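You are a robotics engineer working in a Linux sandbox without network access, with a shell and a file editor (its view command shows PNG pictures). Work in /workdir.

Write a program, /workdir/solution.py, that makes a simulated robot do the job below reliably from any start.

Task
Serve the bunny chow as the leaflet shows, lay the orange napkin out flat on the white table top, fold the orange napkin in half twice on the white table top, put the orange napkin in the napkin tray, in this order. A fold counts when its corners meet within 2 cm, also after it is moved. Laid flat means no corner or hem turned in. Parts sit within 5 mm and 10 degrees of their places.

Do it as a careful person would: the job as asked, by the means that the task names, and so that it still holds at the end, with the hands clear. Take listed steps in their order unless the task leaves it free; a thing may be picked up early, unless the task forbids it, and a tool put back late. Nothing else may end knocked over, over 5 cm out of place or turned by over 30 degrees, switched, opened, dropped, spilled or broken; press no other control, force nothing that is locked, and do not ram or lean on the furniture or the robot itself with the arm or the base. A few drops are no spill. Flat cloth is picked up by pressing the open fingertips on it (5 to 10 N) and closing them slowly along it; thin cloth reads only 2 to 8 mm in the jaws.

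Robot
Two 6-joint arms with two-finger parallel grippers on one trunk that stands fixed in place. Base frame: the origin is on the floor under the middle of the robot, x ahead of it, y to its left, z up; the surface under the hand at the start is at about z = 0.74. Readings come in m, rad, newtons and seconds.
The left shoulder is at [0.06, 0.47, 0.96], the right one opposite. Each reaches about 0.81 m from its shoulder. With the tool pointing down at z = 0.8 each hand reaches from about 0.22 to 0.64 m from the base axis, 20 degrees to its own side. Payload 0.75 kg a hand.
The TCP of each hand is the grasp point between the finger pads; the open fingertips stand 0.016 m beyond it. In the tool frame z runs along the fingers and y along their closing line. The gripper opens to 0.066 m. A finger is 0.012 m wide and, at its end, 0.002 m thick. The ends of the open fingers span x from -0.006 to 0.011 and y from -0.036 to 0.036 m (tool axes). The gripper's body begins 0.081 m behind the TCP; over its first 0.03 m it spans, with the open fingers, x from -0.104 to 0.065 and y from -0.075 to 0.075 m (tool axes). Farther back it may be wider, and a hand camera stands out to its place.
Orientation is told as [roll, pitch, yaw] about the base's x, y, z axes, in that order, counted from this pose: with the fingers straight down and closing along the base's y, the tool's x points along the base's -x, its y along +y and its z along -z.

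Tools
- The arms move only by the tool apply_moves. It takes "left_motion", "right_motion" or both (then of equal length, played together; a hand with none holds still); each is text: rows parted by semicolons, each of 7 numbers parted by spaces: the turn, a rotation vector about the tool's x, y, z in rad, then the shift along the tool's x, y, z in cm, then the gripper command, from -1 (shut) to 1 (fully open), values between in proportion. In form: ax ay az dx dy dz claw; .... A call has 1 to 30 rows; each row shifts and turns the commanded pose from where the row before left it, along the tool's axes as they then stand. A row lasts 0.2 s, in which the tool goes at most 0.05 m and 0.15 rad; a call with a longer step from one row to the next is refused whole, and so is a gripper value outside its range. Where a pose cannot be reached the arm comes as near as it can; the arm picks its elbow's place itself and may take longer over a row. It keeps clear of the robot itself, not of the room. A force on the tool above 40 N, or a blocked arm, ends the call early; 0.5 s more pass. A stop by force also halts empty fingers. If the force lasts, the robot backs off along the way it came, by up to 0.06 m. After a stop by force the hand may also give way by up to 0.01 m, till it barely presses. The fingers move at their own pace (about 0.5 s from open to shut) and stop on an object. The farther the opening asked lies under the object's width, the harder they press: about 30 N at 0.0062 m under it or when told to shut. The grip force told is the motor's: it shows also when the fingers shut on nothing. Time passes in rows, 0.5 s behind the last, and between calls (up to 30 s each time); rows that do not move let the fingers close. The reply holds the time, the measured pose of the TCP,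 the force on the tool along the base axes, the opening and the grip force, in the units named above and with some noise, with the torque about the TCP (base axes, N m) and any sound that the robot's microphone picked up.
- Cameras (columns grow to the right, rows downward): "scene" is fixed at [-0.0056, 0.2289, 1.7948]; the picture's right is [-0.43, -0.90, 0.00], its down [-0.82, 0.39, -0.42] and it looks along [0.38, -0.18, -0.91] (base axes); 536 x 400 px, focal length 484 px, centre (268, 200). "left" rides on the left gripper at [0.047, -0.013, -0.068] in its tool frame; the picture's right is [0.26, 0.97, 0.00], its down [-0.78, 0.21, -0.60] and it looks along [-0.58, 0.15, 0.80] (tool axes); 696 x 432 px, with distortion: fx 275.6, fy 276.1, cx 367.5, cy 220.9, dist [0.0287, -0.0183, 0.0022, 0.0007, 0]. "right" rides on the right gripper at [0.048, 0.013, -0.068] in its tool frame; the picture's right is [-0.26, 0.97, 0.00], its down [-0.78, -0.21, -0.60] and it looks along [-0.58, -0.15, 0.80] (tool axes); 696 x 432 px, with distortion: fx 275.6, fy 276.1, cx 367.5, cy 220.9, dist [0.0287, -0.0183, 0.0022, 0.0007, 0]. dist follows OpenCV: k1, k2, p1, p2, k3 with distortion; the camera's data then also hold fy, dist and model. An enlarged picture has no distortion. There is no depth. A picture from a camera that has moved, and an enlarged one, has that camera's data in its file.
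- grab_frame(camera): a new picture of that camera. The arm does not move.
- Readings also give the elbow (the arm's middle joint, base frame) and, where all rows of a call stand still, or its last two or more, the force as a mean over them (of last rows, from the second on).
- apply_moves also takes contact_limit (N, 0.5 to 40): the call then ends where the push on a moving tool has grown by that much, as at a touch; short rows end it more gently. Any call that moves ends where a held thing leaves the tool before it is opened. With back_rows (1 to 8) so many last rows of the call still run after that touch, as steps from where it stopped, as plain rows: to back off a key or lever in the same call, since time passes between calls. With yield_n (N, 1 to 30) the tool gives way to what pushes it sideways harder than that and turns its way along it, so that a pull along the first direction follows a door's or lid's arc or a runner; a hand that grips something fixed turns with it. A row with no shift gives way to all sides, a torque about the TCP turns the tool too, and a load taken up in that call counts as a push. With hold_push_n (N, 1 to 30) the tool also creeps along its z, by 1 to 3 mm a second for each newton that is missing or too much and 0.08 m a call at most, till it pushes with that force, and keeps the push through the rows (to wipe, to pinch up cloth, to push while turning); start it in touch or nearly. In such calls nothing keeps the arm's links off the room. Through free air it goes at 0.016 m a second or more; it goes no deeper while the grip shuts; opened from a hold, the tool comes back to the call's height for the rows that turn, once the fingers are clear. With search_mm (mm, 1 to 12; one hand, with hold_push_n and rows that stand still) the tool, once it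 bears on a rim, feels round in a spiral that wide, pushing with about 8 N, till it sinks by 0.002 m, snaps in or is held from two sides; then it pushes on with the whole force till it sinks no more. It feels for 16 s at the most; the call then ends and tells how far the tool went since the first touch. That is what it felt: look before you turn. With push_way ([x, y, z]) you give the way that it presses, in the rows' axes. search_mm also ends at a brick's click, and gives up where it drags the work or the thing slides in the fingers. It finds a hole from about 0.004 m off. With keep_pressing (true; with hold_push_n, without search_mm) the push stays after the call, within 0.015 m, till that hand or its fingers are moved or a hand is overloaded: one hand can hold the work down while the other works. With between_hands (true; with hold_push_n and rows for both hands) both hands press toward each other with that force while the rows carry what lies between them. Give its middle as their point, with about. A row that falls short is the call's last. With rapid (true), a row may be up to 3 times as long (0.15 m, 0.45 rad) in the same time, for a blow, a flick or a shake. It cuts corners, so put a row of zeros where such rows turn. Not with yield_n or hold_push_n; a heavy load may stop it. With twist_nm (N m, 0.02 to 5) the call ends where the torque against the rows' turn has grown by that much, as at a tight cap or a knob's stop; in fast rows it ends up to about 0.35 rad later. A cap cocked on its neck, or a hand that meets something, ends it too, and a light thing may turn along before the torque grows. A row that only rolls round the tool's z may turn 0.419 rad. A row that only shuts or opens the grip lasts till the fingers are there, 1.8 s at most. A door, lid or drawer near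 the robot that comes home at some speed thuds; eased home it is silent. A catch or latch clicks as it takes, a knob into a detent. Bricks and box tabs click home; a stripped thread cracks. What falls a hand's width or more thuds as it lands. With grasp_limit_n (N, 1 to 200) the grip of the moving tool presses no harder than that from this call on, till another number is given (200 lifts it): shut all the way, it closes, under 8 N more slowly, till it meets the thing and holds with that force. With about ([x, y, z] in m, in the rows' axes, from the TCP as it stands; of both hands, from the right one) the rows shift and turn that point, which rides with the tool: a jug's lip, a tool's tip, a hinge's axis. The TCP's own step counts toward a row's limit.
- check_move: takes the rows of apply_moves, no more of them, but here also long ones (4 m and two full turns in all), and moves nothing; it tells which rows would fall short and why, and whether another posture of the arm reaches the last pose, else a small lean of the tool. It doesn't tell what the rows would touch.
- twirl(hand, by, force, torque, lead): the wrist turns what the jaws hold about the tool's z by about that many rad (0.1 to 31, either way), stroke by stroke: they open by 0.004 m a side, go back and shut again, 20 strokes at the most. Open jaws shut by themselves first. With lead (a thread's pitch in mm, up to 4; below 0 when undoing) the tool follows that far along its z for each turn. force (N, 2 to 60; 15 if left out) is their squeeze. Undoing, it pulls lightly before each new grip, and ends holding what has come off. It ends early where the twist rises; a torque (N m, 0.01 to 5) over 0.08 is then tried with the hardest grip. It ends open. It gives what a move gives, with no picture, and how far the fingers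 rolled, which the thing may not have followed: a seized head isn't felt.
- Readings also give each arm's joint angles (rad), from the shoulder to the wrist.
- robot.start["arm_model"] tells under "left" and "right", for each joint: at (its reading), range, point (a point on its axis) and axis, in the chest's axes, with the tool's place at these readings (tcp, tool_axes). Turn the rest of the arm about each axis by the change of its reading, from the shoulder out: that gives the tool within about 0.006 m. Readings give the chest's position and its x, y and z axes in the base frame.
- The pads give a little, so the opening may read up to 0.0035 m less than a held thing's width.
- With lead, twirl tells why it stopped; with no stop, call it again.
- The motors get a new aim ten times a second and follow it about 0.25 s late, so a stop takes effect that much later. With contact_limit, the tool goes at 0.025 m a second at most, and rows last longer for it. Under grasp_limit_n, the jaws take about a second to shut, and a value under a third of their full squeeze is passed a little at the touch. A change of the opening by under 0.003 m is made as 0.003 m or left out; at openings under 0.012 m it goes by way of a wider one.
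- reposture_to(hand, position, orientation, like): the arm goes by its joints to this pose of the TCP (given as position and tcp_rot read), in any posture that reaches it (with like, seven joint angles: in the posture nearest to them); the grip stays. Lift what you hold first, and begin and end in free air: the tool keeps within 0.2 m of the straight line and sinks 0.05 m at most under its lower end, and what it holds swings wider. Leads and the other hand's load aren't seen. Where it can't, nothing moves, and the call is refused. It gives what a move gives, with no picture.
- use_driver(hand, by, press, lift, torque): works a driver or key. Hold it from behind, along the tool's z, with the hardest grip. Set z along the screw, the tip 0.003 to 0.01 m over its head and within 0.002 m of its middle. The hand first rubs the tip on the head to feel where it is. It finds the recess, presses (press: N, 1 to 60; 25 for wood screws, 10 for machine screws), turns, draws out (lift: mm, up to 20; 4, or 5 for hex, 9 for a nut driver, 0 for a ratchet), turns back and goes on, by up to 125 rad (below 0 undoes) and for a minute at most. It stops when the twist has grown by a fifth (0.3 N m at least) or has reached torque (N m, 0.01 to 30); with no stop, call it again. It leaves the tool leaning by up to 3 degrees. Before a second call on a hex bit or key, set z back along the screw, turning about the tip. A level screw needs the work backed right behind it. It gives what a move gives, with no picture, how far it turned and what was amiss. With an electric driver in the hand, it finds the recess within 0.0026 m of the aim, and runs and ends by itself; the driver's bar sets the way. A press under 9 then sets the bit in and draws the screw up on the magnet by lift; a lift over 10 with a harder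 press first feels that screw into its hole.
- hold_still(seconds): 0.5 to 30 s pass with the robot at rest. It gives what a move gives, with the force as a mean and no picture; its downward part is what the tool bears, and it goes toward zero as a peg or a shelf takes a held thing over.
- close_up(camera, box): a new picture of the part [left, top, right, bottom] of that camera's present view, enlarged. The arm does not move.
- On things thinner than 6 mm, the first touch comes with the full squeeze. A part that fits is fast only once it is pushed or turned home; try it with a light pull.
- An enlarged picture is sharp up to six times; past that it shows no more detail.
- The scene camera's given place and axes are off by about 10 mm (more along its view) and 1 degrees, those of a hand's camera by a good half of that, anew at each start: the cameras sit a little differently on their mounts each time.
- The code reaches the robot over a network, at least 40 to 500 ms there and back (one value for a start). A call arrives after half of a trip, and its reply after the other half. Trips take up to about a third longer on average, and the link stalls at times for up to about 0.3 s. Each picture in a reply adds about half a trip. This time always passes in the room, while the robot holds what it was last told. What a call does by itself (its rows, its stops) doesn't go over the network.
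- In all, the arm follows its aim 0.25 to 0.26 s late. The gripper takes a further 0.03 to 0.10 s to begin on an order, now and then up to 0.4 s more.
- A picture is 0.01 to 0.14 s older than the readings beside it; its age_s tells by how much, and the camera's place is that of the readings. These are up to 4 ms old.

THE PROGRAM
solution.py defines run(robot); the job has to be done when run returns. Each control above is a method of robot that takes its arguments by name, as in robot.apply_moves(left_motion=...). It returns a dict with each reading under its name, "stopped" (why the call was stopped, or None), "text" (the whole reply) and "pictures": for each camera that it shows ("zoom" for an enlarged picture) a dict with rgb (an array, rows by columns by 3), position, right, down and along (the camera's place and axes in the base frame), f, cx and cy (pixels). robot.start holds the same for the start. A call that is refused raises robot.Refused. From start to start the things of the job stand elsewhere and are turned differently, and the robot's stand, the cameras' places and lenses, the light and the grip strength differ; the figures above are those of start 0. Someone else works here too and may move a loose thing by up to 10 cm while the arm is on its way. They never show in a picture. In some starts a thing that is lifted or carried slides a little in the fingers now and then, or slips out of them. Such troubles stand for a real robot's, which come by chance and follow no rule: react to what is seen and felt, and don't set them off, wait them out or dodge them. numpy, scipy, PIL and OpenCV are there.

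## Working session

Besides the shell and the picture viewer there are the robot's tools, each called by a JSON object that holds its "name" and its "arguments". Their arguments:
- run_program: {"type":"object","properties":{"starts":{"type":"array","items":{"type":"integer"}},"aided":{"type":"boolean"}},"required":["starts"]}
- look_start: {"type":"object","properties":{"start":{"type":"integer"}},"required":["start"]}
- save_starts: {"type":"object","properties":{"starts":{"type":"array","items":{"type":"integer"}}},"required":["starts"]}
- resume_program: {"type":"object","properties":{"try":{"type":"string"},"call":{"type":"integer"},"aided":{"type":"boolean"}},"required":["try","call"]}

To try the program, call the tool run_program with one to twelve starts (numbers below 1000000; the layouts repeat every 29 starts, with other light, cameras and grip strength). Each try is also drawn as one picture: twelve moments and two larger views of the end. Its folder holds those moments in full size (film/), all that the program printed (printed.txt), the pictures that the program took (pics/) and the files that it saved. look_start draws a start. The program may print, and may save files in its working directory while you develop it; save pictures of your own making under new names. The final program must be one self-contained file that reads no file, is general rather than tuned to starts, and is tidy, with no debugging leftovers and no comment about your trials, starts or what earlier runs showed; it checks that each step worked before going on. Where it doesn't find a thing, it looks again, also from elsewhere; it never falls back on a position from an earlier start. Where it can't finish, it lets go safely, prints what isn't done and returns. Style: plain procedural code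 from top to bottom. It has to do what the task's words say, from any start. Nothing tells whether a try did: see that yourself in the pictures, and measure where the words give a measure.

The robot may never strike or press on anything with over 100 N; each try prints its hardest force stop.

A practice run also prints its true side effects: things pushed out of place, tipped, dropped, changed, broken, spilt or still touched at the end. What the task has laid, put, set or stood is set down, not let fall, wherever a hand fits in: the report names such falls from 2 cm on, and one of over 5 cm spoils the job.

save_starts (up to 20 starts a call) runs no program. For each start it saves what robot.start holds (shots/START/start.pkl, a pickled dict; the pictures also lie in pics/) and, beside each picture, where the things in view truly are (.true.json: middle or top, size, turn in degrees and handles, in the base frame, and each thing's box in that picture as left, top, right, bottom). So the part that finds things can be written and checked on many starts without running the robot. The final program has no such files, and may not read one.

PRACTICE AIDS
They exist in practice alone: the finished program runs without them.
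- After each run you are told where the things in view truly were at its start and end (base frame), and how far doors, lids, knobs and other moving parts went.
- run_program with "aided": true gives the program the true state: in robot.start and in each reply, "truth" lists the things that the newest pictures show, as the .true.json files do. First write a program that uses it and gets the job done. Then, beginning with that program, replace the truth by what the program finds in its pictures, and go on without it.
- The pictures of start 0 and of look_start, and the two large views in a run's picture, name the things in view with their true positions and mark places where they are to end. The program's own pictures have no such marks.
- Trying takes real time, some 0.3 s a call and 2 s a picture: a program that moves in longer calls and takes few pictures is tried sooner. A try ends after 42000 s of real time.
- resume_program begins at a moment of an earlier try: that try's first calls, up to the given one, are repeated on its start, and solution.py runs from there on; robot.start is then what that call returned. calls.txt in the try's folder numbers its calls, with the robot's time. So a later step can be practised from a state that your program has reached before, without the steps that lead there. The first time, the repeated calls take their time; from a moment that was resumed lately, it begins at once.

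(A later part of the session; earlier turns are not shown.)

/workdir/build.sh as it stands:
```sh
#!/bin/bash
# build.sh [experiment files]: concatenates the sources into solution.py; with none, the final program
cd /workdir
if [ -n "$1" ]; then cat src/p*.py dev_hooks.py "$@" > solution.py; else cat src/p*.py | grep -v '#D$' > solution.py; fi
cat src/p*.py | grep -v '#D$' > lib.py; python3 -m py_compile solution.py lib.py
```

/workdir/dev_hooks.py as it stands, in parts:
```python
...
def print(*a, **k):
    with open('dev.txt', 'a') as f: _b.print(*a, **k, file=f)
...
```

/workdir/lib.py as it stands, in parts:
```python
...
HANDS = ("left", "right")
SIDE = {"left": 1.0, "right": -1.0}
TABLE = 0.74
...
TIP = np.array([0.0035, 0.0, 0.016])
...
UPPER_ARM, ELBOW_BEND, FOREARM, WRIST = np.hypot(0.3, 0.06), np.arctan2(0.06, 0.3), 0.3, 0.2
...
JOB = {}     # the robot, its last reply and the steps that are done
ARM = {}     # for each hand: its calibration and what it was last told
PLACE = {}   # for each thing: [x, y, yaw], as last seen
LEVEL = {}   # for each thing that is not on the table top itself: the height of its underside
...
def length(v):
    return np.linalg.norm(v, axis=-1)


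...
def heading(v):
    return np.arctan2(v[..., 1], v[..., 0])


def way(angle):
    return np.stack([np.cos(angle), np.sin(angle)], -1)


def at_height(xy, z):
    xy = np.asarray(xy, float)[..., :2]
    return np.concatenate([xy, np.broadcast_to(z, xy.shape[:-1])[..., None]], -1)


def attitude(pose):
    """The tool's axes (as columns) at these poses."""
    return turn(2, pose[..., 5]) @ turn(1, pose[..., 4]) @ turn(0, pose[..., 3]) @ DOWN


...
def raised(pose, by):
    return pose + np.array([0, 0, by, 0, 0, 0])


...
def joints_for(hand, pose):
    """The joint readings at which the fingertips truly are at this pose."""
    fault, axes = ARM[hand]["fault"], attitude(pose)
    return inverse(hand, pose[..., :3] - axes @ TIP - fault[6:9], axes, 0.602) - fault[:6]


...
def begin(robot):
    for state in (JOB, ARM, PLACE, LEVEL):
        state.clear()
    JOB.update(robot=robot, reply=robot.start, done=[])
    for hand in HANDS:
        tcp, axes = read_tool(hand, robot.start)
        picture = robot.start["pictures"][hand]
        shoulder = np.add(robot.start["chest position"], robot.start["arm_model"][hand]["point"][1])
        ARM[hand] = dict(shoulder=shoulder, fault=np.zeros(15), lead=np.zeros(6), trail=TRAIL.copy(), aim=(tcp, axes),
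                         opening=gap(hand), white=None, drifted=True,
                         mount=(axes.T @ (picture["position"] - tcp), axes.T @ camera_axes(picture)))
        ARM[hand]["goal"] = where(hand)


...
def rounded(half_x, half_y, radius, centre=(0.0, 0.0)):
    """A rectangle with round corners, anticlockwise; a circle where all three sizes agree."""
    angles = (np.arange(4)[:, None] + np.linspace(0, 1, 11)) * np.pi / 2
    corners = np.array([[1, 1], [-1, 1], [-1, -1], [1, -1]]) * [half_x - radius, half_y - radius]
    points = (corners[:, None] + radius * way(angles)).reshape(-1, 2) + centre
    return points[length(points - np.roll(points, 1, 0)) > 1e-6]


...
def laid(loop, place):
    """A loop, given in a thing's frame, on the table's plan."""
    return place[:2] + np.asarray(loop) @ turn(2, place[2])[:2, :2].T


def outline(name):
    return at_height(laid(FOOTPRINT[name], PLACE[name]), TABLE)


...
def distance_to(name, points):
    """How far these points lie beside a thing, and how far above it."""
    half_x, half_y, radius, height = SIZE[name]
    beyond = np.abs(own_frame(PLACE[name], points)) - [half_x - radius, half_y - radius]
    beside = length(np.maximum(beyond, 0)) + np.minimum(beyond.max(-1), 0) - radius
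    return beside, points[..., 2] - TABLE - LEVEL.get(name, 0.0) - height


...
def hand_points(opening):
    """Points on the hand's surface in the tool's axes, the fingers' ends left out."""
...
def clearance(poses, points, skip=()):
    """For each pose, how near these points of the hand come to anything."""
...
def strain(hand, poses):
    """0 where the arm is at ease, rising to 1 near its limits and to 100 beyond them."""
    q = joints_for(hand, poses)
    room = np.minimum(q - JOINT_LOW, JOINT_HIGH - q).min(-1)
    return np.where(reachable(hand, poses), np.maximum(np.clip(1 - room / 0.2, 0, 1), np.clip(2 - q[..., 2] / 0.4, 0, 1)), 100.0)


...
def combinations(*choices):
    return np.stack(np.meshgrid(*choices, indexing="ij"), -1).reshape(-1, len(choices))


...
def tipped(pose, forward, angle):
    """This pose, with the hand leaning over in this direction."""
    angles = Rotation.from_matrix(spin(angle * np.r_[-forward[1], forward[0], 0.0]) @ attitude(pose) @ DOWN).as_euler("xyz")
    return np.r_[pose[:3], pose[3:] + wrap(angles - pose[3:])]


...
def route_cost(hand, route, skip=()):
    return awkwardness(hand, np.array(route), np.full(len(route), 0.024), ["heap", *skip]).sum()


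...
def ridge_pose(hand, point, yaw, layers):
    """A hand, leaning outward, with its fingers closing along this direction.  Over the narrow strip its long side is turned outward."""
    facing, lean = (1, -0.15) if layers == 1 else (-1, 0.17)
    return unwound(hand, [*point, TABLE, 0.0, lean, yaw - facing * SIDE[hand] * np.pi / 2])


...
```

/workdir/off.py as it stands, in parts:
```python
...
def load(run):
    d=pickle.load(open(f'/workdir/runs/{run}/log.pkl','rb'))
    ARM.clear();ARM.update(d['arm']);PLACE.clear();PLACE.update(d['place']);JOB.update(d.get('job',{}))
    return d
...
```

View /workdir/v/a.png

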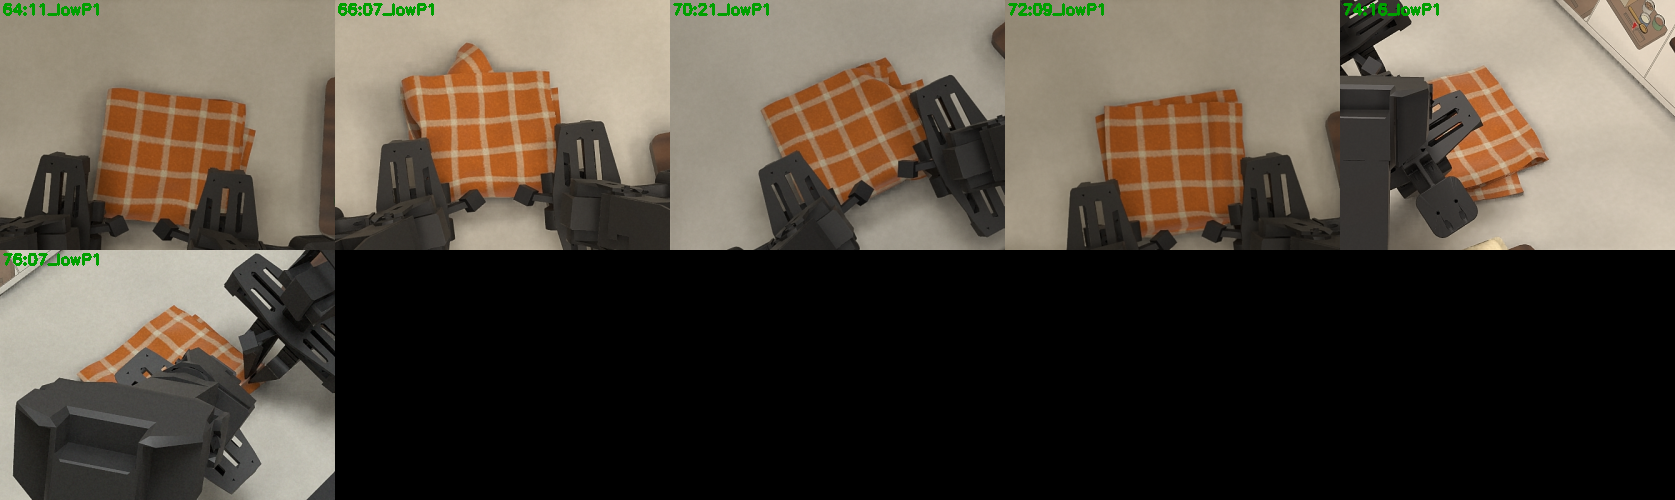

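```bash
cd /workdir && grep -h -E "PATH|hang|  at |opened|off " runs/181_start*/dev.txt | cut -c1-130 | head -42; python3 - <<'E'
import pickle,glob,cv2,numpy as np
ims=[]
for s in (101,106,109,111,102,112):
    d=pickle.load(open('runs/191_start%d/log.pkl'%s,'rb'))
    print(s,[(e['tag'],e['hand']) for e in d['log']])
for f in sorted(glob.glob('runs/190_start*/log.pkl')):
    d=pickle.load(open(f,'rb'))
    print(f,[(e['tag']) for e in d['log'] if e['tag']=='relief4'], [l[:45] for l in open(f.replace('log.pkl','dev.txt')) if l.startswith('F2')])
E
```

```text
PATH A
   hang [153, 154] 1>2: -12,8,-3 0>2: -14,3,-6 3>2: -19,7,3 | z 27 top 170 max 20
   at [ 12 140] [(11, 136), (16, 131)] 1>2: -9,6,-3 0>2: -12,1,-3 3>2: -37,8,2 | z 4 top 148 max 38
   at [ 30 128] [(31, 129), (31, 128)] 1>2: -15,4,0 0>2: -21,1,0 3>2: -20,2,2 | z 1 top 144 max 21
   at [ 55 119] [(55, 120), (55, 119)] 1>2: -14,0,-3 0>2: -21,-1,-3 3>2: -25,3,-2 | z 4 top 134 max 25
   at [ 80 110] [(80, 111), (79, 112)] 1>2: -12,0,-2 0>2: -18,-2,-2 3>2: -23,3,-1 | z 3 top 127 max 23
   at [105  97] [(104, 97), (105, 98)] 1>2: -12,-1,-2 0>2: -18,-3,-2 3>2: -23,2,-2 | z 3 top 114 max 23
   at [135  66] [(135, 67), (134, 67)] 1>2: -12,0,-1 0>2: -18,-2,-1 3>2: -23,1,3 | z 2 top 83 max 23
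   at [165  34] [(164, 36), (166, 34)] 1>2: -11,-1,0 0>2: -17,-2,0 3>2: -20,-2,4 | z 1 top 49 max 21
   at [190  12] [(189, 13), (190, 13)] 1>2: -11,-1,0 0>2: -17,-3,0 3>2: -18,-3,5 | z 1 top 28 max 19
PATH B
   hang [156, 157] 1>2: -6,6,-3 0>2: -7,1,-5 3>2: -17,5,3 | z 30 top 173 max 18
   at [ 20 158] [(23, 135), (23, 136)] 1>2: -6,5,-4 0>2: -8,1,-5 3>2: -14,3,2 | z 10 top 152 max 14
   at [ 50 144] [(54, 122), (54, 123)] 1>2: -12,4,-2 0>2: -18,-1,-2 3>2: -22,1,0 | z 3 top 139 max 22
   at [ 80 131] [(84, 111), (85, 112)] 1>2: -11,1,-2 0>2: -17,-4,-2 3>2: -22,-1,-1 | z 3 top 128 max 22
   at [105 116] [(109, 98), (110, 99)] 1>2: -12,1,-1 0>2: -18,-3,-1 3>2: -22,-2,-1 | z 2 top 115 max 22
   at [135  82] [(140, 65), (140, 68)] 1>2: -11,1,0 0>2: -17,-4,0 3>2: -21,-3,4 | z 1 top 83 max 22
   at [165  44] [(167, 39), (167, 39)] 1>2: -10,1,-1 0>2: -16,-4,-1 3>2: -19,-4,3 | z 2 top 54 max 20
   at [190  12] [(189, 11), (188, 14)] 1>2: -11,0,-1 0>2: -16,-5,-1 3>2: -17,-6,4 | z 2 top 29 max 19
PATH C
   hang [153, 154] 1>2: -5,6,-3 0>2: -7,0,-5 3>2: -15,5,2 | z 27 top 170 max 16
   at [ 12 136] [(12, 131), (13, 130)] 1>2: -5,5,-3 0>2: -9,1,-3 3>2: -23,5,1 | z 4 top 146 max 23
   at [ 40 124] [(39, 124), (39, 124)] 1>2: -17,4,-1 0>2: -23,2,-1 3>2: -23,4,0 | z 2 top 140 max 23
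   at [ 70 116] [(70, 117), (69, 116)] 1>2: -15,1,-2 0>2: -20,-2,-2 3>2: -23,1,-1 | z 3 top 132 max 23
   at [100 108] [(100, 110), (100, 111)] 1>2: -16,0,-2 0>2: -20,-3,-2 3>2: -24,0,-2 | z 3 top 126 max 24
   at [125  92] [(124, 92), (125, 92)] 1>2: -15,1,-1 0>2: -20,-3,-1 3>2: -23,0,1 | z 2 top 107 max 23
   at [150  60] [(150, 61), (150, 61)] 1>2: -14,1,0 0>2: -19,-3,0 3>2: -22,-2,4 | z 1 top 76 max 23
   at [175  28] [(175, 28), (174, 29)] 1>2: -14,0,-1 0>2: -19,-4,-1 3>2: -20,-4,3 | z 2 top 44 max 21
   at [190  12] [(189, 12), (190, 14)] 1>2: -12,0,-1 0>2: -17,-4,-1 3>2: -18,-5,4 | z 2 top 29 max 19
PATH A
   hang [152, 153] 1>2: -7,7,-3 0>2: -8,2,-5 3>2: -21,6,2 | z 26 top 169 max 22
   at [ 12 140] [(12, 135), (13, 134)] 1>2: -4,8,-3 0>2: -6,3,-4 3>2: -21,7,1 | z 7 top 150 max 22
   at [ 30 128] [(30, 129), (29, 128)] 1>2: -19,7,0 0>2: -25,3,0 3>2: -30,6,2 | z 1 top 144 max 30
   at [ 55 119] [(55, 120), (56, 119)] 1>2: -19,3,-2 0>2: -26,0,-2 3>2: -31,2,-1 | z 3 top 135 max 31
   at [ 80 110] [(79, 111), (79, 111)] 1>2: -18,1,-1 0>2: -24,-2,-1 3>2: -28,0,-1 | z 2 top 126 max 28
   at [105  97] [(105, 97), (105, 98)] 1>2: -16,1,-1 0>2: -22,-3,-1 3>2: -26,-1,-1 | z 2 top 113 max 26
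   at [135  66] [(135, 67), (135, 68)] 1>2: -14,1,-1 0>2: -20,-3,-1 3>2: -23,-1,3 | z 2 top 83 max 23
   at [165  34] [(165, 35), (165, 34)] 1>2: -14,0,-1 0>2: -19,-4,-1 3>2: -21,-5,3 | z 2 top 49 max 22
   at [190  12] [(190, 13), (189, 13)] 1>2: -12,1,-1 0>2: -17,-4,-1 3>2: -18,-5,3 | z 2 top 28 max 19
   opened 1>2: -12,0,-1 0>2: -18,-4,-1 3>2: -18,-5,4 | z 2 top 25 max 19
   off 1>2: -12,0,-1 0>2: -18,-4,-1 3>2: -17,-4,4 | z 2 top 17 max 19
101 [('lifted', 'left'), ('lifted', 'right'), ('lifted', 'left'), ('lifted', 'right'), ('lifted', 'left'), ('lifted', 'right'), ('lifted', 'right'), ('lifted', 'right')]
106 [('lifted', 'left'), ('lifted', 'right'), ('lifted', 'left'), ('lifted', 'right'), ('lifted', 'left'), ('lifted', 'right'), ('lifted', 'right'), ('lifted', 'right')]
109 [('lifted', 'left'), ('lifted', 'right'), ('lifted', 'left'), ('lifted', 'right'), ('lifted', 'right'), ('lifted', 'right')]
111 [('lifted', 'left'), ('lifted', 'right'), ('lifted', 'left'), ('lifted', 'right'), ('lifted', 'right'), ('lifted', 'right')]
102 [('lifted', 'left'), ('lifted', 'right'), ('lifted', 'left'), ('lifted', 'right'), ('lifted', 'right'), ('lifted', 'right')]
112 [('lifted', 'left'), ('lifted', 'right'), ('lifted', 'left'), ('lifted', 'right'), ('lifted', 'right'), ('lifted', 'right')]
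runs/190_start100/log.pkl ['relief4', 'relief4', 'relief4', 'relief4'] ['F2 max 26 rel 17,6,-2 17,12,-4 -5,-1,-4 c3 [4', 'F2 max 17 rel 16,4,5 13,11,-1 5,3,-7 c3 [462.']
runs/190_start110/log.pkl ['relief4', 'relief4'] ['F2 max 17 rel 7,2,-1 -2,1,-3 -9,-2,-3 c3 [473']
runs/190_start115/log.pkl ['relief4', 'relief4', 'relief4', 'relief4'] ['F2 max 20 rel 2,1,-1 0,0,-1 -16,-8,0 c3 [458.', 'F2 max 30 rel 14,2,-2 8,4,-2 -14,-10,-2 c3 [4', 'F2 max 32 rel 13,-13,-16 4,-17,-15 -6,-25,7 c']
runs/190_start89/log.pkl ['relief4', 'relief4'] ['F2 max 107 rel 41,70,15 -10,70,-1 -25,-13,6 c']
runs/190_start90/log.pkl ['relief4', 'relief4'] ['F2 max 9 rel 2,2,-2 2,1,-4 -6,-1,-4 c3 [460. ']
runs/190_start91/log.pkl ['relief4', 'relief4', 'relief4', 'relief4', 'relief4', 'relief4'] ['F2 max 25 rel 5,1,1 3,2,-5 -19,-6,-5 c3 [459.', 'F2 max 29 rel -2,4,-6 -22,14,-7 -3,0,9 c3 [46', 'F2 max 15 rel -9,-3,-11 -4,2,-11 2,-2,-1 c3 [']
runs/190_start92/log.pkl ['relief4', 'relief4'] ['F2 max 24 rel 8,3,-6 3,-5,-7 -12,-10,-8 c3 [4']
runs/190_start93/log.pkl ['relief4', 'relief4', 'relief4', 'relief4'] ['F2 max 37 rel 0,1,-3 1,2,-3 -28,-20,-3 c3 [47', 'F2 max 13 rel 2,0,1 1,3,2 -10,-3,1 c3 [470. -']
runs/190_start94/log.pkl ['relief4', 'relief4'] ['F2 max 19 rel 8,-1,-2 4,0,-2 -10,-6,-2 c3 [47']
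runs/190_start95/log.pkl ['relief4', 'relief4'] ['F2 max 13 rel -2,-2,-4 -3,0,-5 -11,-4,-5 c3 [']
runs/190_start96/log.pkl ['relief4', 'relief4', 'relief4', 'relief4'] ['F2 max 109 rel 81,72,0 80,69,0 9,10,0 c3 [455', 'F2 max 86 rel -31,-80,0 -9,-57,1 23,-25,5 c3 ', 'F2 max 83 rel -30,-77,-10 4,-50,0 17,-26,-2 c']
runs/190_start99/log.pkl ['relief4', 'relief4'] ['F2 max 72 rel 40,43,-7 -1,69,-8 -8,-3,-6 c3 [']
```

```bash
cd /workdir && cat > t74.py <<'E'
import pickle,glob,cv2,numpy as np
rows=[]
for s,k in ((93,0),(91,0),(92,0),(100,0)):
    d=pickle.load(open('runs/190_start%d/log.pkl'%s,'rb'))
    L=[e for e in d['log'] if e['tag']=='relief4'][2*k:2*k+2];r=[]
    for e in L:
        im=e['picture']['rgb'][...,::-1];h=cv2.cvtColor(np.ascontiguousarray(im),cv2.COLOR_BGR2HSV)
        m=((h[...,1]>150)&(h[...,2]>90)&(h[...,0]<18)).astype(np.uint8);m=cv2.morphologyEx(m,cv2.MORPH_CLOSE,np.ones((9,9)))
        n,l,st,c=cv2.connectedComponentsWithStats(m);i=1+st[1:,4].argmax();x,y=c[i].astype(int)
        cr=cv2.getRectSubPix(np.ascontiguousarray(im),(200,160),(float(x),float(y)))
        r.append(cv2.resize(cr,(480,384),interpolation=cv2.INTER_CUBIC))
    rows.append(np.vstack(r))
cv2.imwrite('v/a.png',np.hstack(rows))
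E
python3 t74.py; sed -n '/^def nudge_spoon/,/^def [a-z_]*(/p' src/p5_serve.py; sed -n '/^def serve(/,$p' src/p5_serve.py; sed -n '/^def lower/,/^def [a-z_]*(/p;/^def press/,/^def [a-z_]*(/p' src/p*.py
```

```text
def nudge_spoon():
    """Press the shut fingertips into the bowl of the spoon that lies askew in its seat, and draw it to the middle of its hollow."""
    angles, plans = combinations([-0.3, -0.15, 0.0, 0.15, 0.3], np.arange(-0.6, 0.61, 0.15), np.arange(12) * np.pi / 6), []
    for hand in HANDS:
        poses = unwound(hand, np.c_[np.tile(at_height(laid(BOWL_MIDDLE, seat_of("spoon")), TABLE + 0.02), (len(angles), 1)), angles])
        cost = awkwardness(hand, poses, np.full(len(poses), 0.01), ["board", "spoon"]) + 3 * np.abs(angles[:, :2]).sum(1)
        plans.append((cost.min(), hand, poses[cost.argmin()]))
    cost, hand, pose = min(plans, key=lambda plan: plan[0])
    park(other(hand))
    travel(hand, backed(pose, 0.07), OPENING)
    error = misfit(hand, "spoon")
    print('   nudge', hand, round(cost, 1), pose.round(2), round(error, 2))  #D
    if cost > 100 or not 0.45 < error < 3:
        return error
    start, end = (np.r_[laid(BOWL_MIDDLE, place), pose[2:]] for place in (PLACE["spoon"], seat_of("spoon")))
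    lead = np.clip(end - start, -0.007, 0.007)
    start, end = start + lead / 2, end + 1.5 * lead
    glide({hand: raised(start, 0.045)}, pace=0.008, opening=0.0)
    lower({hand: start}, [0.025, 0.012, 0.003])
    press([hand], 3.0, 0.005)
    st('   nudged', [hand])  #D
    glide({hand: raised(end, 0.003)}, pace=0.003, fine=True)
    wiggle(hand)
    st('   nudged', [hand])  #D
    creep({hand: raised(end, 0.02)})
    glide({hand: backed(end, 0.07)}, pace=0.012, fine=True)
    renew_aim(hand)
    return misfit(hand, "spoon")


def sits(hand, name, tolerance):
def serve(name):
    """Bring one part to its seat.  True once it is seen to sit there."""
    puts, moved = 0, [name]
    for _ in range(12):
        if name not in PLACE and not look_for(name):
            return False
        part, (cost, hand, grasp, place) = name, plan_step(name)
        neighbours = [thing for thing in SEATS if thing in PLACE and thing not in moved + JOB["done"]]
        if cost > 100 and neighbours:
            part = min(neighbours, key=lambda thing: length(PLACE[thing][:2] - PLACE[name][:2]))
            moved.append(part)
            cost, hand, grasp, place = plan_relay(part)
        if cost > 100:
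            return False
        hold = pick_up(part, hand, grasp)
        if hold and place is not None:
            put_aside(part, hand, grasp, hold, place)
        elif hold:
            put_in_seat(name, hand, grasp, hold)
        if name in on_board() and length(PLACE[name][:2] - seat_of(name)[:2]) < 0.02:
            puts += 1
            if sits(hand, name, 1.0 if puts < 3 else 1.8):
                return True
    return False
def lower(poses, heights):
    """Come down to these poses through these heights, noting at the first what force is felt in free air."""
    for step, height in enumerate(heights):
        creep({hand: raised(pose, height) for hand, pose in poses.items()}, pace=0.012)
        if not step:
            for hand in poses:
                ARM[hand]["idle"] = JOB["reply"][hand + "_wrist_force"][2]


def press(hands, force, deepest=0.004):
def press(hands, force, deepest=0.004):
    """Lean the shoulders on until the hands push down with this force, or have sunk that far below their goals."""
    for _ in range(8):
        weak = [hand for hand in hands if push_felt(hand) < force - 1 and where(hand)[2] > ARM[hand]["goal"][2] - deepest]
        if not weak:
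            return
        for hand in weak:
            ARM[hand]["lead"][1] += np.clip((force - push_felt(hand)) / 700, 0.002, 0.012)
        play({hand: [np.r_[ARM[hand]["goal"], ARM[hand]["opening"]]] * 2 for hand in weak})


# ---------------------------------------------------------------- finding things

def largest_piece(mask, points):
```

View /workdir/v/a.png

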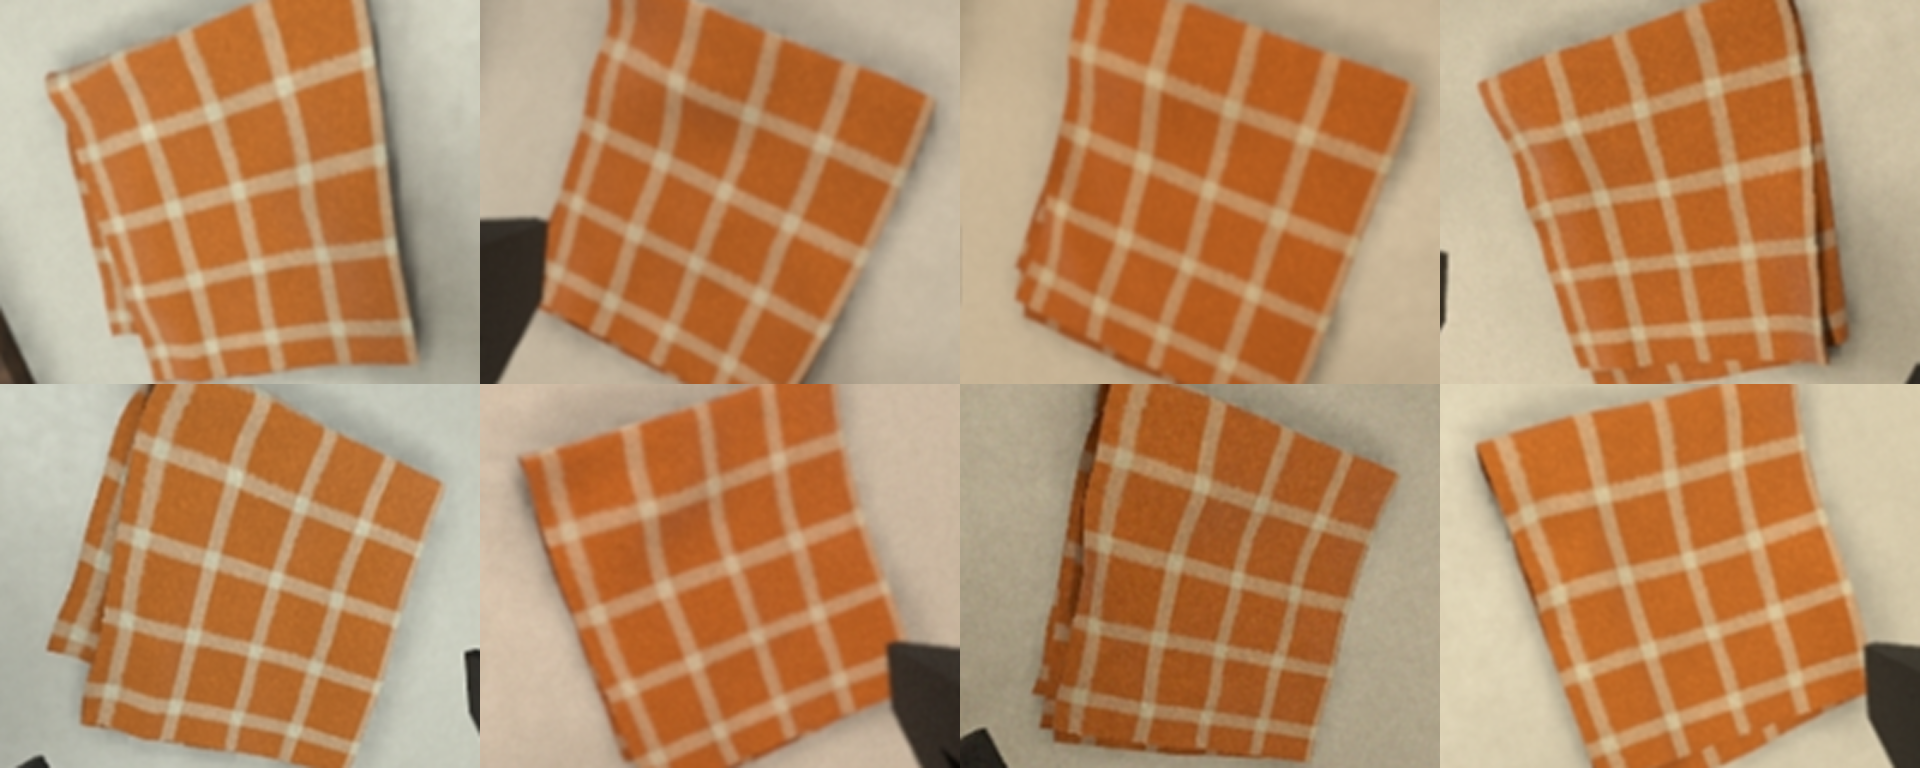

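```bash
cd /workdir && grep -H -E "LIFTED 2|pinched U" runs/191_start*/dev.txt | sed 's/runs.191_start//; s/.dev.txt//' | cut -c1-170
cat > zip.py <<'E'
# ahead, height, tilt, slant of the sheet
ZIP=np.array([(0,.15,.14,0),(.012,.132,.15,0),(.04,.119,.18,.15),(.07,.108,.21,.33),(.1,.092,.24,.55),(.128,.064,.28,.88),(.152,.034,.31,1.22),(.17,.012,.34,1.57)])
def zipped(end,turned,span,alpha,facing=-1,share=1.,drift=0.,dtilt=0.):
    """end: middle of the crease at last; turned: its yaw"""
    out=way(turned)*facing;left=way(turned+np.pi/2)
    f=np.cos(alpha)*out-np.sin(alpha)*left;a=np.cos(alpha)*left+np.sin(alpha)*out
    k=np.cos(alpha)+abs(np.sin(alpha))*.074/.13;R={h:[] for h in HANDS}
    for ahead,height,tilt,phi in ZIP:
        d=np.r_[np.cos(alpha)*a-np.sin(alpha)*np.sin(phi)*f,-np.sin(alpha)*np.cos(phi)]
        m=np.r_[end+(ahead-ZIP[-1,0])*k*f-drift*np.interp(ahead,[0,.012,.1],[1,1,0])*a,height*k]
        yaw=heading(d)-np.pi/2;slope=-np.arcsin(d[2])
        for h in HANDS:
            p=m+SIDE[h]*span/2*d
            R[h].append(raised(tipped(tipped(ridge_pose(h,p[:2],yaw,2),way(yaw)*facing,tilt+dtilt),way(yaw+np.pi/2),share*slope),p[2]))
    return {h:np.array(r) for h,r in R.items()}
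def best_zip(span,alpha,facing=-1,**k):
    plans=[]
    for x,y,t in combinations([.3,.32,.34] if facing<0 else [.44,.46,.48],np.arange(-.09,.061,.03),np.array([0,.5,1])*alpha*facing):
        R=zipped(np.array([x,y]),t,span,alpha,facing,**k)
        body=at_height(laid(rounded(.074,.074,0.),np.r_[np.array([x,y])-facing*.06*way(t),t]),TABLE)
        c=sum(route_cost(h,R[h]) for h in HANDS)+500*(distance_to('board',body)[0].min()<.015)+20*abs(y)
        plans.append((c,(x,y,t),R))
    return min(plans,key=lambda p:p[0])
VARS=dict(Z0=dict(alpha=0.),Z3=dict(alpha=.3),Z5=dict(alpha=.55,share=.7),Z8=dict(alpha=.8,share=.6),N3=dict(alpha=-.3),S=dict(alpha=.12,drift=.06),A5=dict(alpha=.55,share=.7,facing=1,dtilt=-.2))
E
cat > t75.py <<'E'
import pickle,time
exec(open('lib.py').read());exec(open('zip.py').read())
np.set_printoptions(precision=3,suppress=True,linewidth=150)
for s in (101,106,109,114):
    d=pickle.load(open('runs/191_start%d/ck_f2.pkl'%s,'rb'));ARM.update(d['arm']);PLACE.clear();PLACE.update(d['place']);LEVEL.update(d['level']);JOB.update(d['job'])
    print(s,JOB['spot'],outline('board')[:,1].max())
    for n,v in VARS.items():
        t=time.time();c,p,R=best_zip(.119,**v)
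        P={h:R[h][:,None,:3]+hand_points(0.)@np.swapaxes(attitude(R[h]),-1,-2) for h in HANDS}
        print('  ',n,round(c),np.array(p),[strain(h,R[h]).round().astype(int).tolist() for h in HANDS] if c>50 else '',(length(P['left'][:,:,None]-P['right'][:,None]).min((1,2))*1e3).round(),'%.2f'%(time.time()-t))
E
./build.sh; python3 t75.py
```

```text
101:   pinched U 34 L 33 shift -1/-0 y 0,3 top 25
101:LIFTED 2 seen [[124, 119], [123, 121]] true [120 113 123 115] [-19 -15 -17 -14] h [45, 47] [0.0048, 0.002] True
101:   pinched U 43 L 30 shift 9/1 y -17,-0 top 23
101:LIFTED 2 seen [[127, 119], [112, 121]] true [101 116 112 113] [-33 -11 -24 -13] h [44, 44] [0.0036, 0.0035] True
102:   pinched U 47 L 38 shift 0/3 y -6,-8 top 20
102:LIFTED 2 seen [[121, 122], [123, 118]] true [123  98 124 109] [-22 -34 -22 -26] h [44, 45] [0.0027, 0.0025] False
104:   pinched U 32 L 8 shift 1/8 y 5,7 top 20
104:LIFTED 2 seen [[124, 129], [128, 127]] true [116 126 122 150] [-13   0  -6  19] h [45, 46] [0.0022, 0.0022] False
105:   pinched U 32 L 31 shift 2/1 y 0,-1 top 18
105:LIFTED 2 seen [[122, 121], [123, 117]] true [119 115 119 116] [-21 -18 -21 -15] h [42, 45] [0.0033, 0.0024] True
106:   pinched U 36 L 34 shift 2/-1 y -1,-1 top 21
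106:LIFTED 2 seen [[115, 123], [118, 117]] true [119 110 118 112] [-23 -27 -25 -29] h [45, 45] [0.0016, 0.0025] True
106:   pinched U 32 L 24 shift 1/-1 y -5,-3 top 18
106:LIFTED 2 seen [[119, 120], [121, 121]] true [122 115 116 120] [-22 -28 -23 -26] h [44, 42] [0.0025, 0.0024] True
108:   pinched U 31 L 28 shift 5/7 y -3,6 top 20
108:LIFTED 2 seen [[124, 121], [122, 124]] true [116 118 116 127] [-26 -15 -25 -14] h [46, 44] [0.0023, 0.0018] True
108:   pinched U 30 L 22 shift -0/1 y 0,-4 top 24
108:LIFTED 2 seen [[118, 124], [120, 121]] true [116 117 115 117] [-29 -21 -31 -26] h [45, 43] [0.0048, 0.0027] True
109:   pinched U 34 L 35 shift 3/3 y -4,3 top 19
109:LIFTED 2 seen [[115, 118], [116, 115]] true [110 117 110 120] [-21 -15 -23 -13] h [43, 44] [0.0023, 0.0025] True
111:   pinched U 54 L 29 shift 9/8 y -14,3 top 20
111:LIFTED 2 seen [[127, 121], [114, 127]] true [ 93 126 107 136] [-30 -18 -25 -12] h [44, 43] [0.0024, 0.0024] False
112:   pinched U 33 L 35 shift -1/-2 y -3,-4 top 20
112:LIFTED 2 seen [[120, 114], [123, 118]] true [115 117 116 121] [-11 -19 -14 -20] h [46, 44] [0.0024, 0.0024] True
114:   pinched U 44 L 36 shift -1/2 y -3,-10 top 20
114:LIFTED 2 seen [[123, 122], [125, 118]] true [117 107 117 119] [-23 -32 -29 -26] h [45, 45] [0.0016, 0.0024] True
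114:   pinched U 48 L 31 shift -2/2 y -8,-15 top 20
114:LIFTED 2 seen [[120, 123], [123, 122]] true [117 109 115 123] [-25 -33 -26 -26] h [46, 44] [0.0016, 0.002] True
101 [0.42 0.03] -0.16202917058462263
   Z0 401 [ 0.34  0.   -0.  ] [[0, 0, 0, 0, 0, 0, 1, 100], [0, 0, 0, 0, 0, 0, 0, 100]] [26. 26. 26. 26. 26. 26. 26. 26.] 0.50
   Z3 714 [ 0.3  -0.03 -0.3 ] [[0, 0, 0, 0, 0, 0, 0, 0], [1, 0, 0, 0, 0, 100, 100, 0]] [26. 26. 26. 26. 26. 26. 26. 26.] 0.47
   Z5 914 [ 0.3   -0.03  -0.275] [[0, 0, 0, 0, 0, 0, 0, 0], [100, 100, 100, 0, 0, 1, 100, 0]] [29. 29. 29. 29. 29. 28. 26. 26.] 0.45
   Z8 1205 [ 0.34  0.03 -0.4 ] [[0, 0, 0, 0, 0, 0, 0, 0], [100, 100, 100, 100, 100, 1, 100, 1]] [27. 27. 27. 27. 27. 28. 28. 26.] 0.43
   N3 514 [0.3  0.06 0.3 ] [[0, 0, 0, 0, 0, 100, 100, 0], [0, 0, 0, 0, 0, 0, 0, 0]] [26. 26. 26. 26. 26. 26. 26. 26.] 0.45
   S 402 [ 0.32  0.   -0.  ] [[0, 0, 0, 0, 0, 0, 1, 100], [0, 0, 0, 0, 0, 0, 1, 100]] [26. 26. 26. 26. 26. 26. 26. 26.] 0.47
   A5 401 [ 0.44  -0.03   0.275] [[0, 0, 0, 0, 0, 0, 0, 0], [100, 100, 1, 0, 0, 0, 0, 0]] [29. 29. 29. 29. 29. 28. 26. 26.] 0.45
106 [0.42 0.03] -0.16681652409725772
   Z0 401 [ 0.34  0.   -0.  ] [[0, 0, 0, 0, 0, 0, 1, 100], [0, 0, 0, 0, 0, 0, 0, 100]] [26. 26. 26. 26. 26. 26. 26. 26.] 0.47
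   Z3 603 [ 0.3  -0.06 -0.15] [[0, 0, 0, 0, 0, 0, 0, 1], [1, 0, 0, 0, 0, 1, 100, 1]] [26. 26. 26. 26. 26. 26. 26. 26.] 0.45
   Z5 915 [ 0.3   -0.03  -0.275] [[0, 0, 0, 0, 0, 0, 0, 0], [100, 100, 100, 0, 0, 1, 100, 0]] [29. 29. 29. 29. 29. 28. 26. 26.] 0.45
   Z8 1203 [ 0.34 -0.03 -0.4 ] [[0, 1, 1, 0, 0, 0, 0, 0], [100, 100, 100, 100, 0, 100, 100, 0]] [27. 27. 27. 27. 27. 28. 28. 26.] 0.45
   N3 514 [0.3  0.06 0.3 ] [[0, 0, 0, 0, 0, 100, 100, 0], [0, 0, 0, 0, 0, 0, 0, 0]] [26. 26. 26. 26. 26. 26. 26. 26.] 0.45
   S 205 [ 0.34  0.   -0.06] [[1, 0, 0, 0, 0, 0, 0, 1], [0, 0, 0, 0, 0, 0, 1, 100]] [26. 26. 26. 26. 26. 26. 26. 26.] 0.48
   A5 401 [ 0.44  -0.03   0.275] [[0, 0, 0, 0, 0, 0, 0, 0], [100, 100, 1, 0, 0, 0, 0, 0]] [29. 29. 29. 29. 29. 28. 26. 26.] 0.47
109 [0.414 0.03 ] -0.18021053366938006
   Z0 205 [ 0.34  0.03 -0.  ] [[0, 0, 0, 0, 0, 0, 1, 100], [1, 0, 0, 0, 0, 0, 0, 1]] [26. 26. 26. 26. 26. 26. 26. 26.] 0.49
   Z3 208 [ 0.32 -0.09 -0.3 ] [[1, 0, 0, 0, 0, 0, 0, 0], [0, 0, 0, 0, 0, 1, 100, 0]] [26. 26. 26. 26. 26. 26. 26. 26.] 0.46
   Z5 714 [ 0.3   -0.06  -0.275] [[0, 0, 0, 0, 0, 0, 0, 0], [100, 100, 0, 0, 0, 1, 100, 0]] [29. 29. 29. 29. 29. 28. 26. 26.] 0.43
   Z8 805 [ 0.34 -0.09 -0.4 ] [[0, 0, 0, 0, 0, 0, 0, 0], [100, 100, 1, 0, 0, 1, 100, 0]] [27. 27. 27. 27. 27. 28. 28. 26.] 0.43
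   N3 514 [0.3  0.06 0.3 ] [[0, 0, 0, 0, 1, 100, 100, 0], [0, 0, 0, 0, 0, 0, 0, 0]] [26. 26. 26. 26. 26. 26. 26. 26.] 0.44
   S 207 [ 0.34  0.03 -0.12] [[0, 0, 0, 0, 0, 0, 0, 1], [0, 0, 0, 0, 0, 0, 1, 100]] [26. 26. 26. 26. 26. 26. 26. 26.] 0.47
   A5 5 [ 0.48  -0.03   0.275]  [29. 29. 29. 29. 29. 28. 26. 26.] 0.44
114 [0.377 0.03 ] -0.15338818816164473
   Z0 401 [ 0.34  0.   -0.  ] [[0, 0, 0, 0, 0, 0, 0, 100], [0, 0, 0, 0, 0, 0, 1, 100]] [26. 26. 26. 26. 26. 26. 26. 26.] 0.46
   Z3 714 [ 0.3  -0.03 -0.3 ] [[0, 0, 0, 0, 0, 0, 0, 0], [100, 0, 0, 0, 1, 100, 100, 0]] [26. 26. 26. 26. 26. 26. 26. 26.] 0.45
   Z5 808 [ 0.34  -0.06  -0.275] [[0, 0, 0, 0, 0, 0, 0, 0], [100, 100, 100, 0, 0, 1, 100, 1]] [29. 29. 29. 29. 29. 28. 26. 26.] 0.43
   Z8 1194 [ 0.3   0.03 -0.8 ] [[0, 0, 0, 0, 0, 0, 0, 0], [100, 100, 100, 100, 100, 1, 0, 0]] [27. 27. 27. 27. 27. 28. 28. 26.] 0.42
   N3 514 [0.3  0.06 0.3 ] [[0, 0, 0, 0, 0, 100, 100, 0], [0, 0, 0, 0, 0, 0, 0, 0]] [26. 26. 26. 26. 26. 26. 26. 26.] 0.44
   S 402 [ 0.32  0.   -0.  ] [[0, 0, 0, 0, 0, 0, 1, 100], [0, 0, 0, 0, 0, 0, 1, 100]] [26. 26. 26. 26. 26. 26. 26. 26.] 0.47
   A5 402 [0.44 0.   0.55] [[0, 0, 0, 0, 0, 0, 0, 0], [1, 0, 0, 0, 0, 0, 1, 100]] [29. 29. 29. 29. 29. 28. 26. 26.] 0.47
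```

```bash
cd /workdir && python3 - <<'E'
s=open('zip.py').read()
s=s.replace("np.arange(-.09,.061,.03),np.array([0,.5,1])*alpha*facing","np.arange(-.08,.061,.02),np.array([0,.25,.5,.75,1])*alpha*facing").replace("[.44,.46,.48]","[.46,.48,.5]")
s=s[:s.index('VARS=')]+"VARS=dict(Z0=dict(alpha=0.,dtilt=-.05),Z3=dict(alpha=.3,share=.6,dtilt=-.05),Z5=dict(alpha=.55,share=.35,dtilt=-.05),N3=dict(alpha=-.3,share=.6,dtilt=-.05),S=dict(alpha=.12,drift=.06,dtilt=-.05),A3=dict(alpha=.3,facing=1,dtilt=-.2),A5=dict(alpha=.55,share=.6,facing=1,dtilt=-.2),A8=dict(alpha=.8,share=.45,facing=1,dtilt=-.2))\n"
open('zip.py','w').write(s)
s=open('t75.py').read()
s=s.replace("(length(P['left'][:,:,None]-P['right'][:,None]).min((1,2))*1e3).round(),'%.2f'%(time.time()-t)","[joints_for(h,R[h])[strain(h,R[h])>1].round(2).tolist() for h in HANDS]").replace("[strain(h,R[h]).round().astype(int).tolist() for h in HANDS]","[np.flatnonzero(strain(h,R[h])>1) for h in HANDS]").replace('(101,106,109,114)','(101,109,114)')
open('t75.py','w').write(s)
E
python3 t75.py
```

```text
101 [0.42 0.03] -0.16202917058462263
   Z0 4 [ 0.34  0.   -0.  ]  [[], []]
   Z3 403 [ 0.34 -0.06 -0.  ] [array([], dtype=int64), array([0, 1])] [[], [[0.74, 0.98, 0.42, -0.05, 1.66, 1.94], [0.75, 1.0, 0.42, -0.06, 1.62, 1.95]]]
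   Z5 605 [ 0.32  -0.06  -0.138] [array([], dtype=int64), array([0, 1, 7])] [[], [[0.79, 0.96, 0.42, -0.06, 1.68, 1.88], [0.8, 0.98, 0.42, -0.07, 1.65, 1.89], [1.06, 0.49, 2.02, -0.52, 0.41, -3.13]]]
   N3 403 [0.34 0.06 0.  ] [array([0, 1]), array([], dtype=int64)] [[[-0.72, 0.97, 0.43, 0.08, 1.7, -1.99], [-0.74, 1.0, 0.43, 0.08, 1.67, -2.0]], []]
   S 202 [ 0.32  0.02 -0.09] [array([], dtype=int64), array([7])] [[], [[1.14, 0.64, 1.7, -0.4, 0.56, 3.04]]]
   A3 1 [ 0.46 -0.02  0.3 ]  [[], []]
   A5 202 [ 0.46  -0.02   0.413] [array([], dtype=int64), array([7])] [[], [[0.69, 1.2, 0.55, 0.19, 1.48, 1.79]]]
   A8 802 [ 0.46 -0.04  0.2 ] [array([], dtype=int64), array([0, 1, 2])] [[], [[1.18, 0.94, 0.42, -0.03, 1.97, -3.0], [1.15, 0.97, 0.42, -0.03, 1.94, -3.02], [1.09, 0.99, 0.42, -0.04, 1.91, 3.05]]]
109 [0.414 0.03 ] -0.18021053366938006
   Z0 201 [ 0.32  0.   -0.  ] [array([7]), array([], dtype=int64)] [[[-1.07, 0.6, 1.8, 0.4, 0.51, -2.98]], []]
   Z3 402 [ 0.3   -0.06  -0.225] [array([], dtype=int64), array([6, 7])] [[], [[1.09, 0.43, 1.94, -0.42, 0.56, 3.02], [1.15, 0.47, 2.05, -0.63, 0.4, -2.97]]]
   Z5 410 [ 0.32  -0.08  -0.413] [array([], dtype=int64), array([0, 6])] [[], [[0.72, 0.93, 0.43, -0.11, 1.67, 2.01], [1.07, 0.42, 1.94, -0.44, 0.61, -3.11]]]
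   N3 403 [0.34 0.06 0.  ] [array([0, 1]), array([], dtype=int64)] [[[-0.72, 0.97, 0.43, 0.08, 1.69, -2.03], [-0.73, 1.0, 0.43, 0.09, 1.65, -2.04]], []]
   S 202 [ 0.32  0.   -0.  ] [array([7]), array([], dtype=int64)] [[[-1.07, 0.59, 1.8, 0.4, 0.51, -2.98]], []]
   A3 1 [ 0.46  -0.02   0.225]  [[], []]
   A5 3 [ 0.46  -0.04   0.413]  [[], []]
   A8 403 [ 0.46 -0.04  0.4 ] [array([], dtype=int64), array([0, 1])] [[], [[1.2, 0.75, 0.74, -0.11, 1.78, 3.03], [1.17, 0.75, 0.82, -0.1, 1.71, 3.01]]]
114 [0.377 0.03 ] -0.15338818816164473
   Z0 4 [ 0.34  0.   -0.  ]  [[], []]
   Z3 403 [ 0.34 -0.06 -0.  ] [array([], dtype=int64), array([0, 1])] [[], [[0.68, 0.97, 0.43, 0.04, 1.68, 2.01], [0.69, 1.0, 0.43, 0.03, 1.65, 2.02]]]
   Z5 605 [ 0.34 -0.04 -0.  ] [array([], dtype=int64), array([0, 1, 2])] [[], [[0.77, 0.97, 0.43, 0.04, 1.69, 1.85], [0.78, 0.99, 0.43, 0.04, 1.65, 1.86], [0.8, 1.0, 0.43, 0.02, 1.62, 1.96]]]
   N3 402 [0.3   0.06  0.225] [array([6]), array([], dtype=int64)] [[[-1.06, 0.42, 1.95, 0.34, 0.6, -3.09]], []]
   S 202 [ 0.32  0.   -0.03] [array([], dtype=int64), array([7])] [[], [[1.04, 0.59, 1.8, -0.3, 0.52, 3.01]]]
   A3 2 [ 0.46 -0.02  0.3 ]  [[], []]
   A5 402 [ 0.46  -0.02   0.413] [array([], dtype=int64), array([0, 7])] [[], [[1.14, 0.52, 1.17, -0.02, 1.62, 2.91], [0.63, 1.21, 0.51, 0.28, 1.53, 1.86]]]
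   A8 905 [ 0.46 -0.08  0.4 ] [array([], dtype=int64), array([0, 1])] [[], [[1.1, 0.57, 1.06, 0.02, 1.72, 3.13], [1.07, 0.58, 1.11, 0.02, 1.66, 3.11]]]
```

```bash
cd /workdir && python3 - <<'E'
import pickle
d=pickle.load(open('shots/1/start.pkl','rb'));print(d['arm_model']['right']['range'])
s=open('zip.py').read()
s=s.replace("def best_zip","""def short(h,r):
    f=ARM[h]['fault'];ax=attitude(r);w=length(r[:,:3]-ax@TIP-f[6:9]-WRIST*ax[...,2]-ARM[h]['shoulder']);q=joints_for(h,r)
    return max(w.max()-.602,0)*1e3,(-SIDE[h]*q[:,5]%(2*np.pi)).max(),clearance(r,hand_points(.024),['heap']).min()
def best_zip""").replace("c=sum(route_cost(h,R[h]) for h in HANDS)+","c=sum(5*a+1000*max(b-2.98,0)+2e4*max(.004-g,0) for a,b,g in (short(h,R[h]) for h in HANDS))+").replace("[.3,.32,.34]","[.3,.315,.33,.345]").replace("[.46,.48,.5]","[.44,.46,.48]")
open('zip.py','w').write(s)
s=open('t75.py').read()
s=s[:s.index("        P={")]+"        print('  ',n,round(c),np.array(p),np.array([short(h,R[h]) for h in HANDS]).ravel(),'%.1f'%(time.time()-t))\n"
open('t75.py','w').write(s)
E
python3 t75.py
```

```text
[[-3.05433, 3.05433], [-1.81514, 1.22173], [0.0, 0.0], [0.03491, 3.10669], [-3.05433, 3.05433], [-1.8326, 2.19911], [-3.05433, 3.05433]]
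101 [0.42 0.03] -0.16202917058462263
   Z0 0 [ 0.315  0.    -0.   ] [0.    2.956 0.025 0.    2.921 0.02 ] 1.0
   Z3 40 [ 0.315 -0.08  -0.   ] [0.    2.938 0.027 7.768 2.927 0.011] 1.0
   Z5 245 [ 0.315 -0.08  -0.   ] [ 0.     2.995  0.027 45.705  2.925  0.011] 1.0
   N3 113 [0.3  0.06 0.  ] [12.703  3.028  0.027  0.     2.95   0.027] 1.0
   S 0 [ 0.315  0.    -0.   ] [0.    2.955 0.026 0.    2.919 0.021] 0.9
   A3 0 [0.44 0.   0.15] [0.    2.385 0.029 0.    2.902 0.03 ] 0.7
   A5 0 [0.44  0.    0.413] [0.    2.667 0.03  0.    2.893 0.03 ] 0.7
   A8 57 [0.44 0.   0.6 ] [ 0.     2.889  0.029 11.42   2.939  0.029] 0.7
109 [0.414 0.03 ] -0.18021053366938006
   Z0 0 [ 0.33  0.   -0.  ] [0.    2.941 0.025 0.    2.813 0.02 ] 0.9
   Z3 33 [ 0.315 -0.08  -0.   ] [0.    2.979 0.027 6.224 2.881 0.014] 1.0
   Z5 263 [ 0.3  -0.08 -0.  ] [ 0.     3.069  0.027 34.394  2.962  0.02 ] 1.0
   N3 137 [0.315 0.06  0.   ] [24.191  2.995  0.027  0.     2.85   0.027] 1.0
   S 0 [ 0.315  0.    -0.03 ] [0.    2.943 0.026 0.    2.917 0.022] 0.9
   A3 0 [0.44  0.    0.075] [0.    2.356 0.029 0.    2.925 0.03 ] 0.7
   A5 0 [0.44  0.    0.275] [0.    2.56  0.03  0.    2.978 0.03 ] 0.7
   A8 0 [ 0.44 -0.02  0.6 ] [0.    2.974 0.029 0.    2.875 0.029] 0.7
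114 [0.377 0.03 ] -0.15338818816164473
   Z0 0 [ 0.315  0.    -0.   ] [0.    2.941 0.025 0.    2.979 0.013] 0.9
   Z3 115 [ 0.315 -0.06  -0.   ] [ 0.     2.924  0.027 22.769  2.974  0.006] 0.9
   Z5 308 [ 0.315 -0.06  -0.   ] [ 0.     2.928  0.027 61.26   2.973  0.007] 0.9
   N3 88 [0.315 0.06  0.   ] [17.343  2.946  0.027  0.     2.968  0.027] 0.9
   S 0 [ 0.315  0.    -0.   ] [0.    2.94  0.026 0.    2.977 0.013] 0.9
   A3 0 [0.44 0.   0.15] [0.    2.346 0.029 0.    2.97  0.03 ] 0.7
   A5 0 [0.44  0.    0.413] [0.    2.629 0.03  0.    2.962 0.028] 0.7
   A8 94 [0.44 0.   0.6 ] [ 0.     2.852  0.029 13.163  3.008  0.017] 0.7
```

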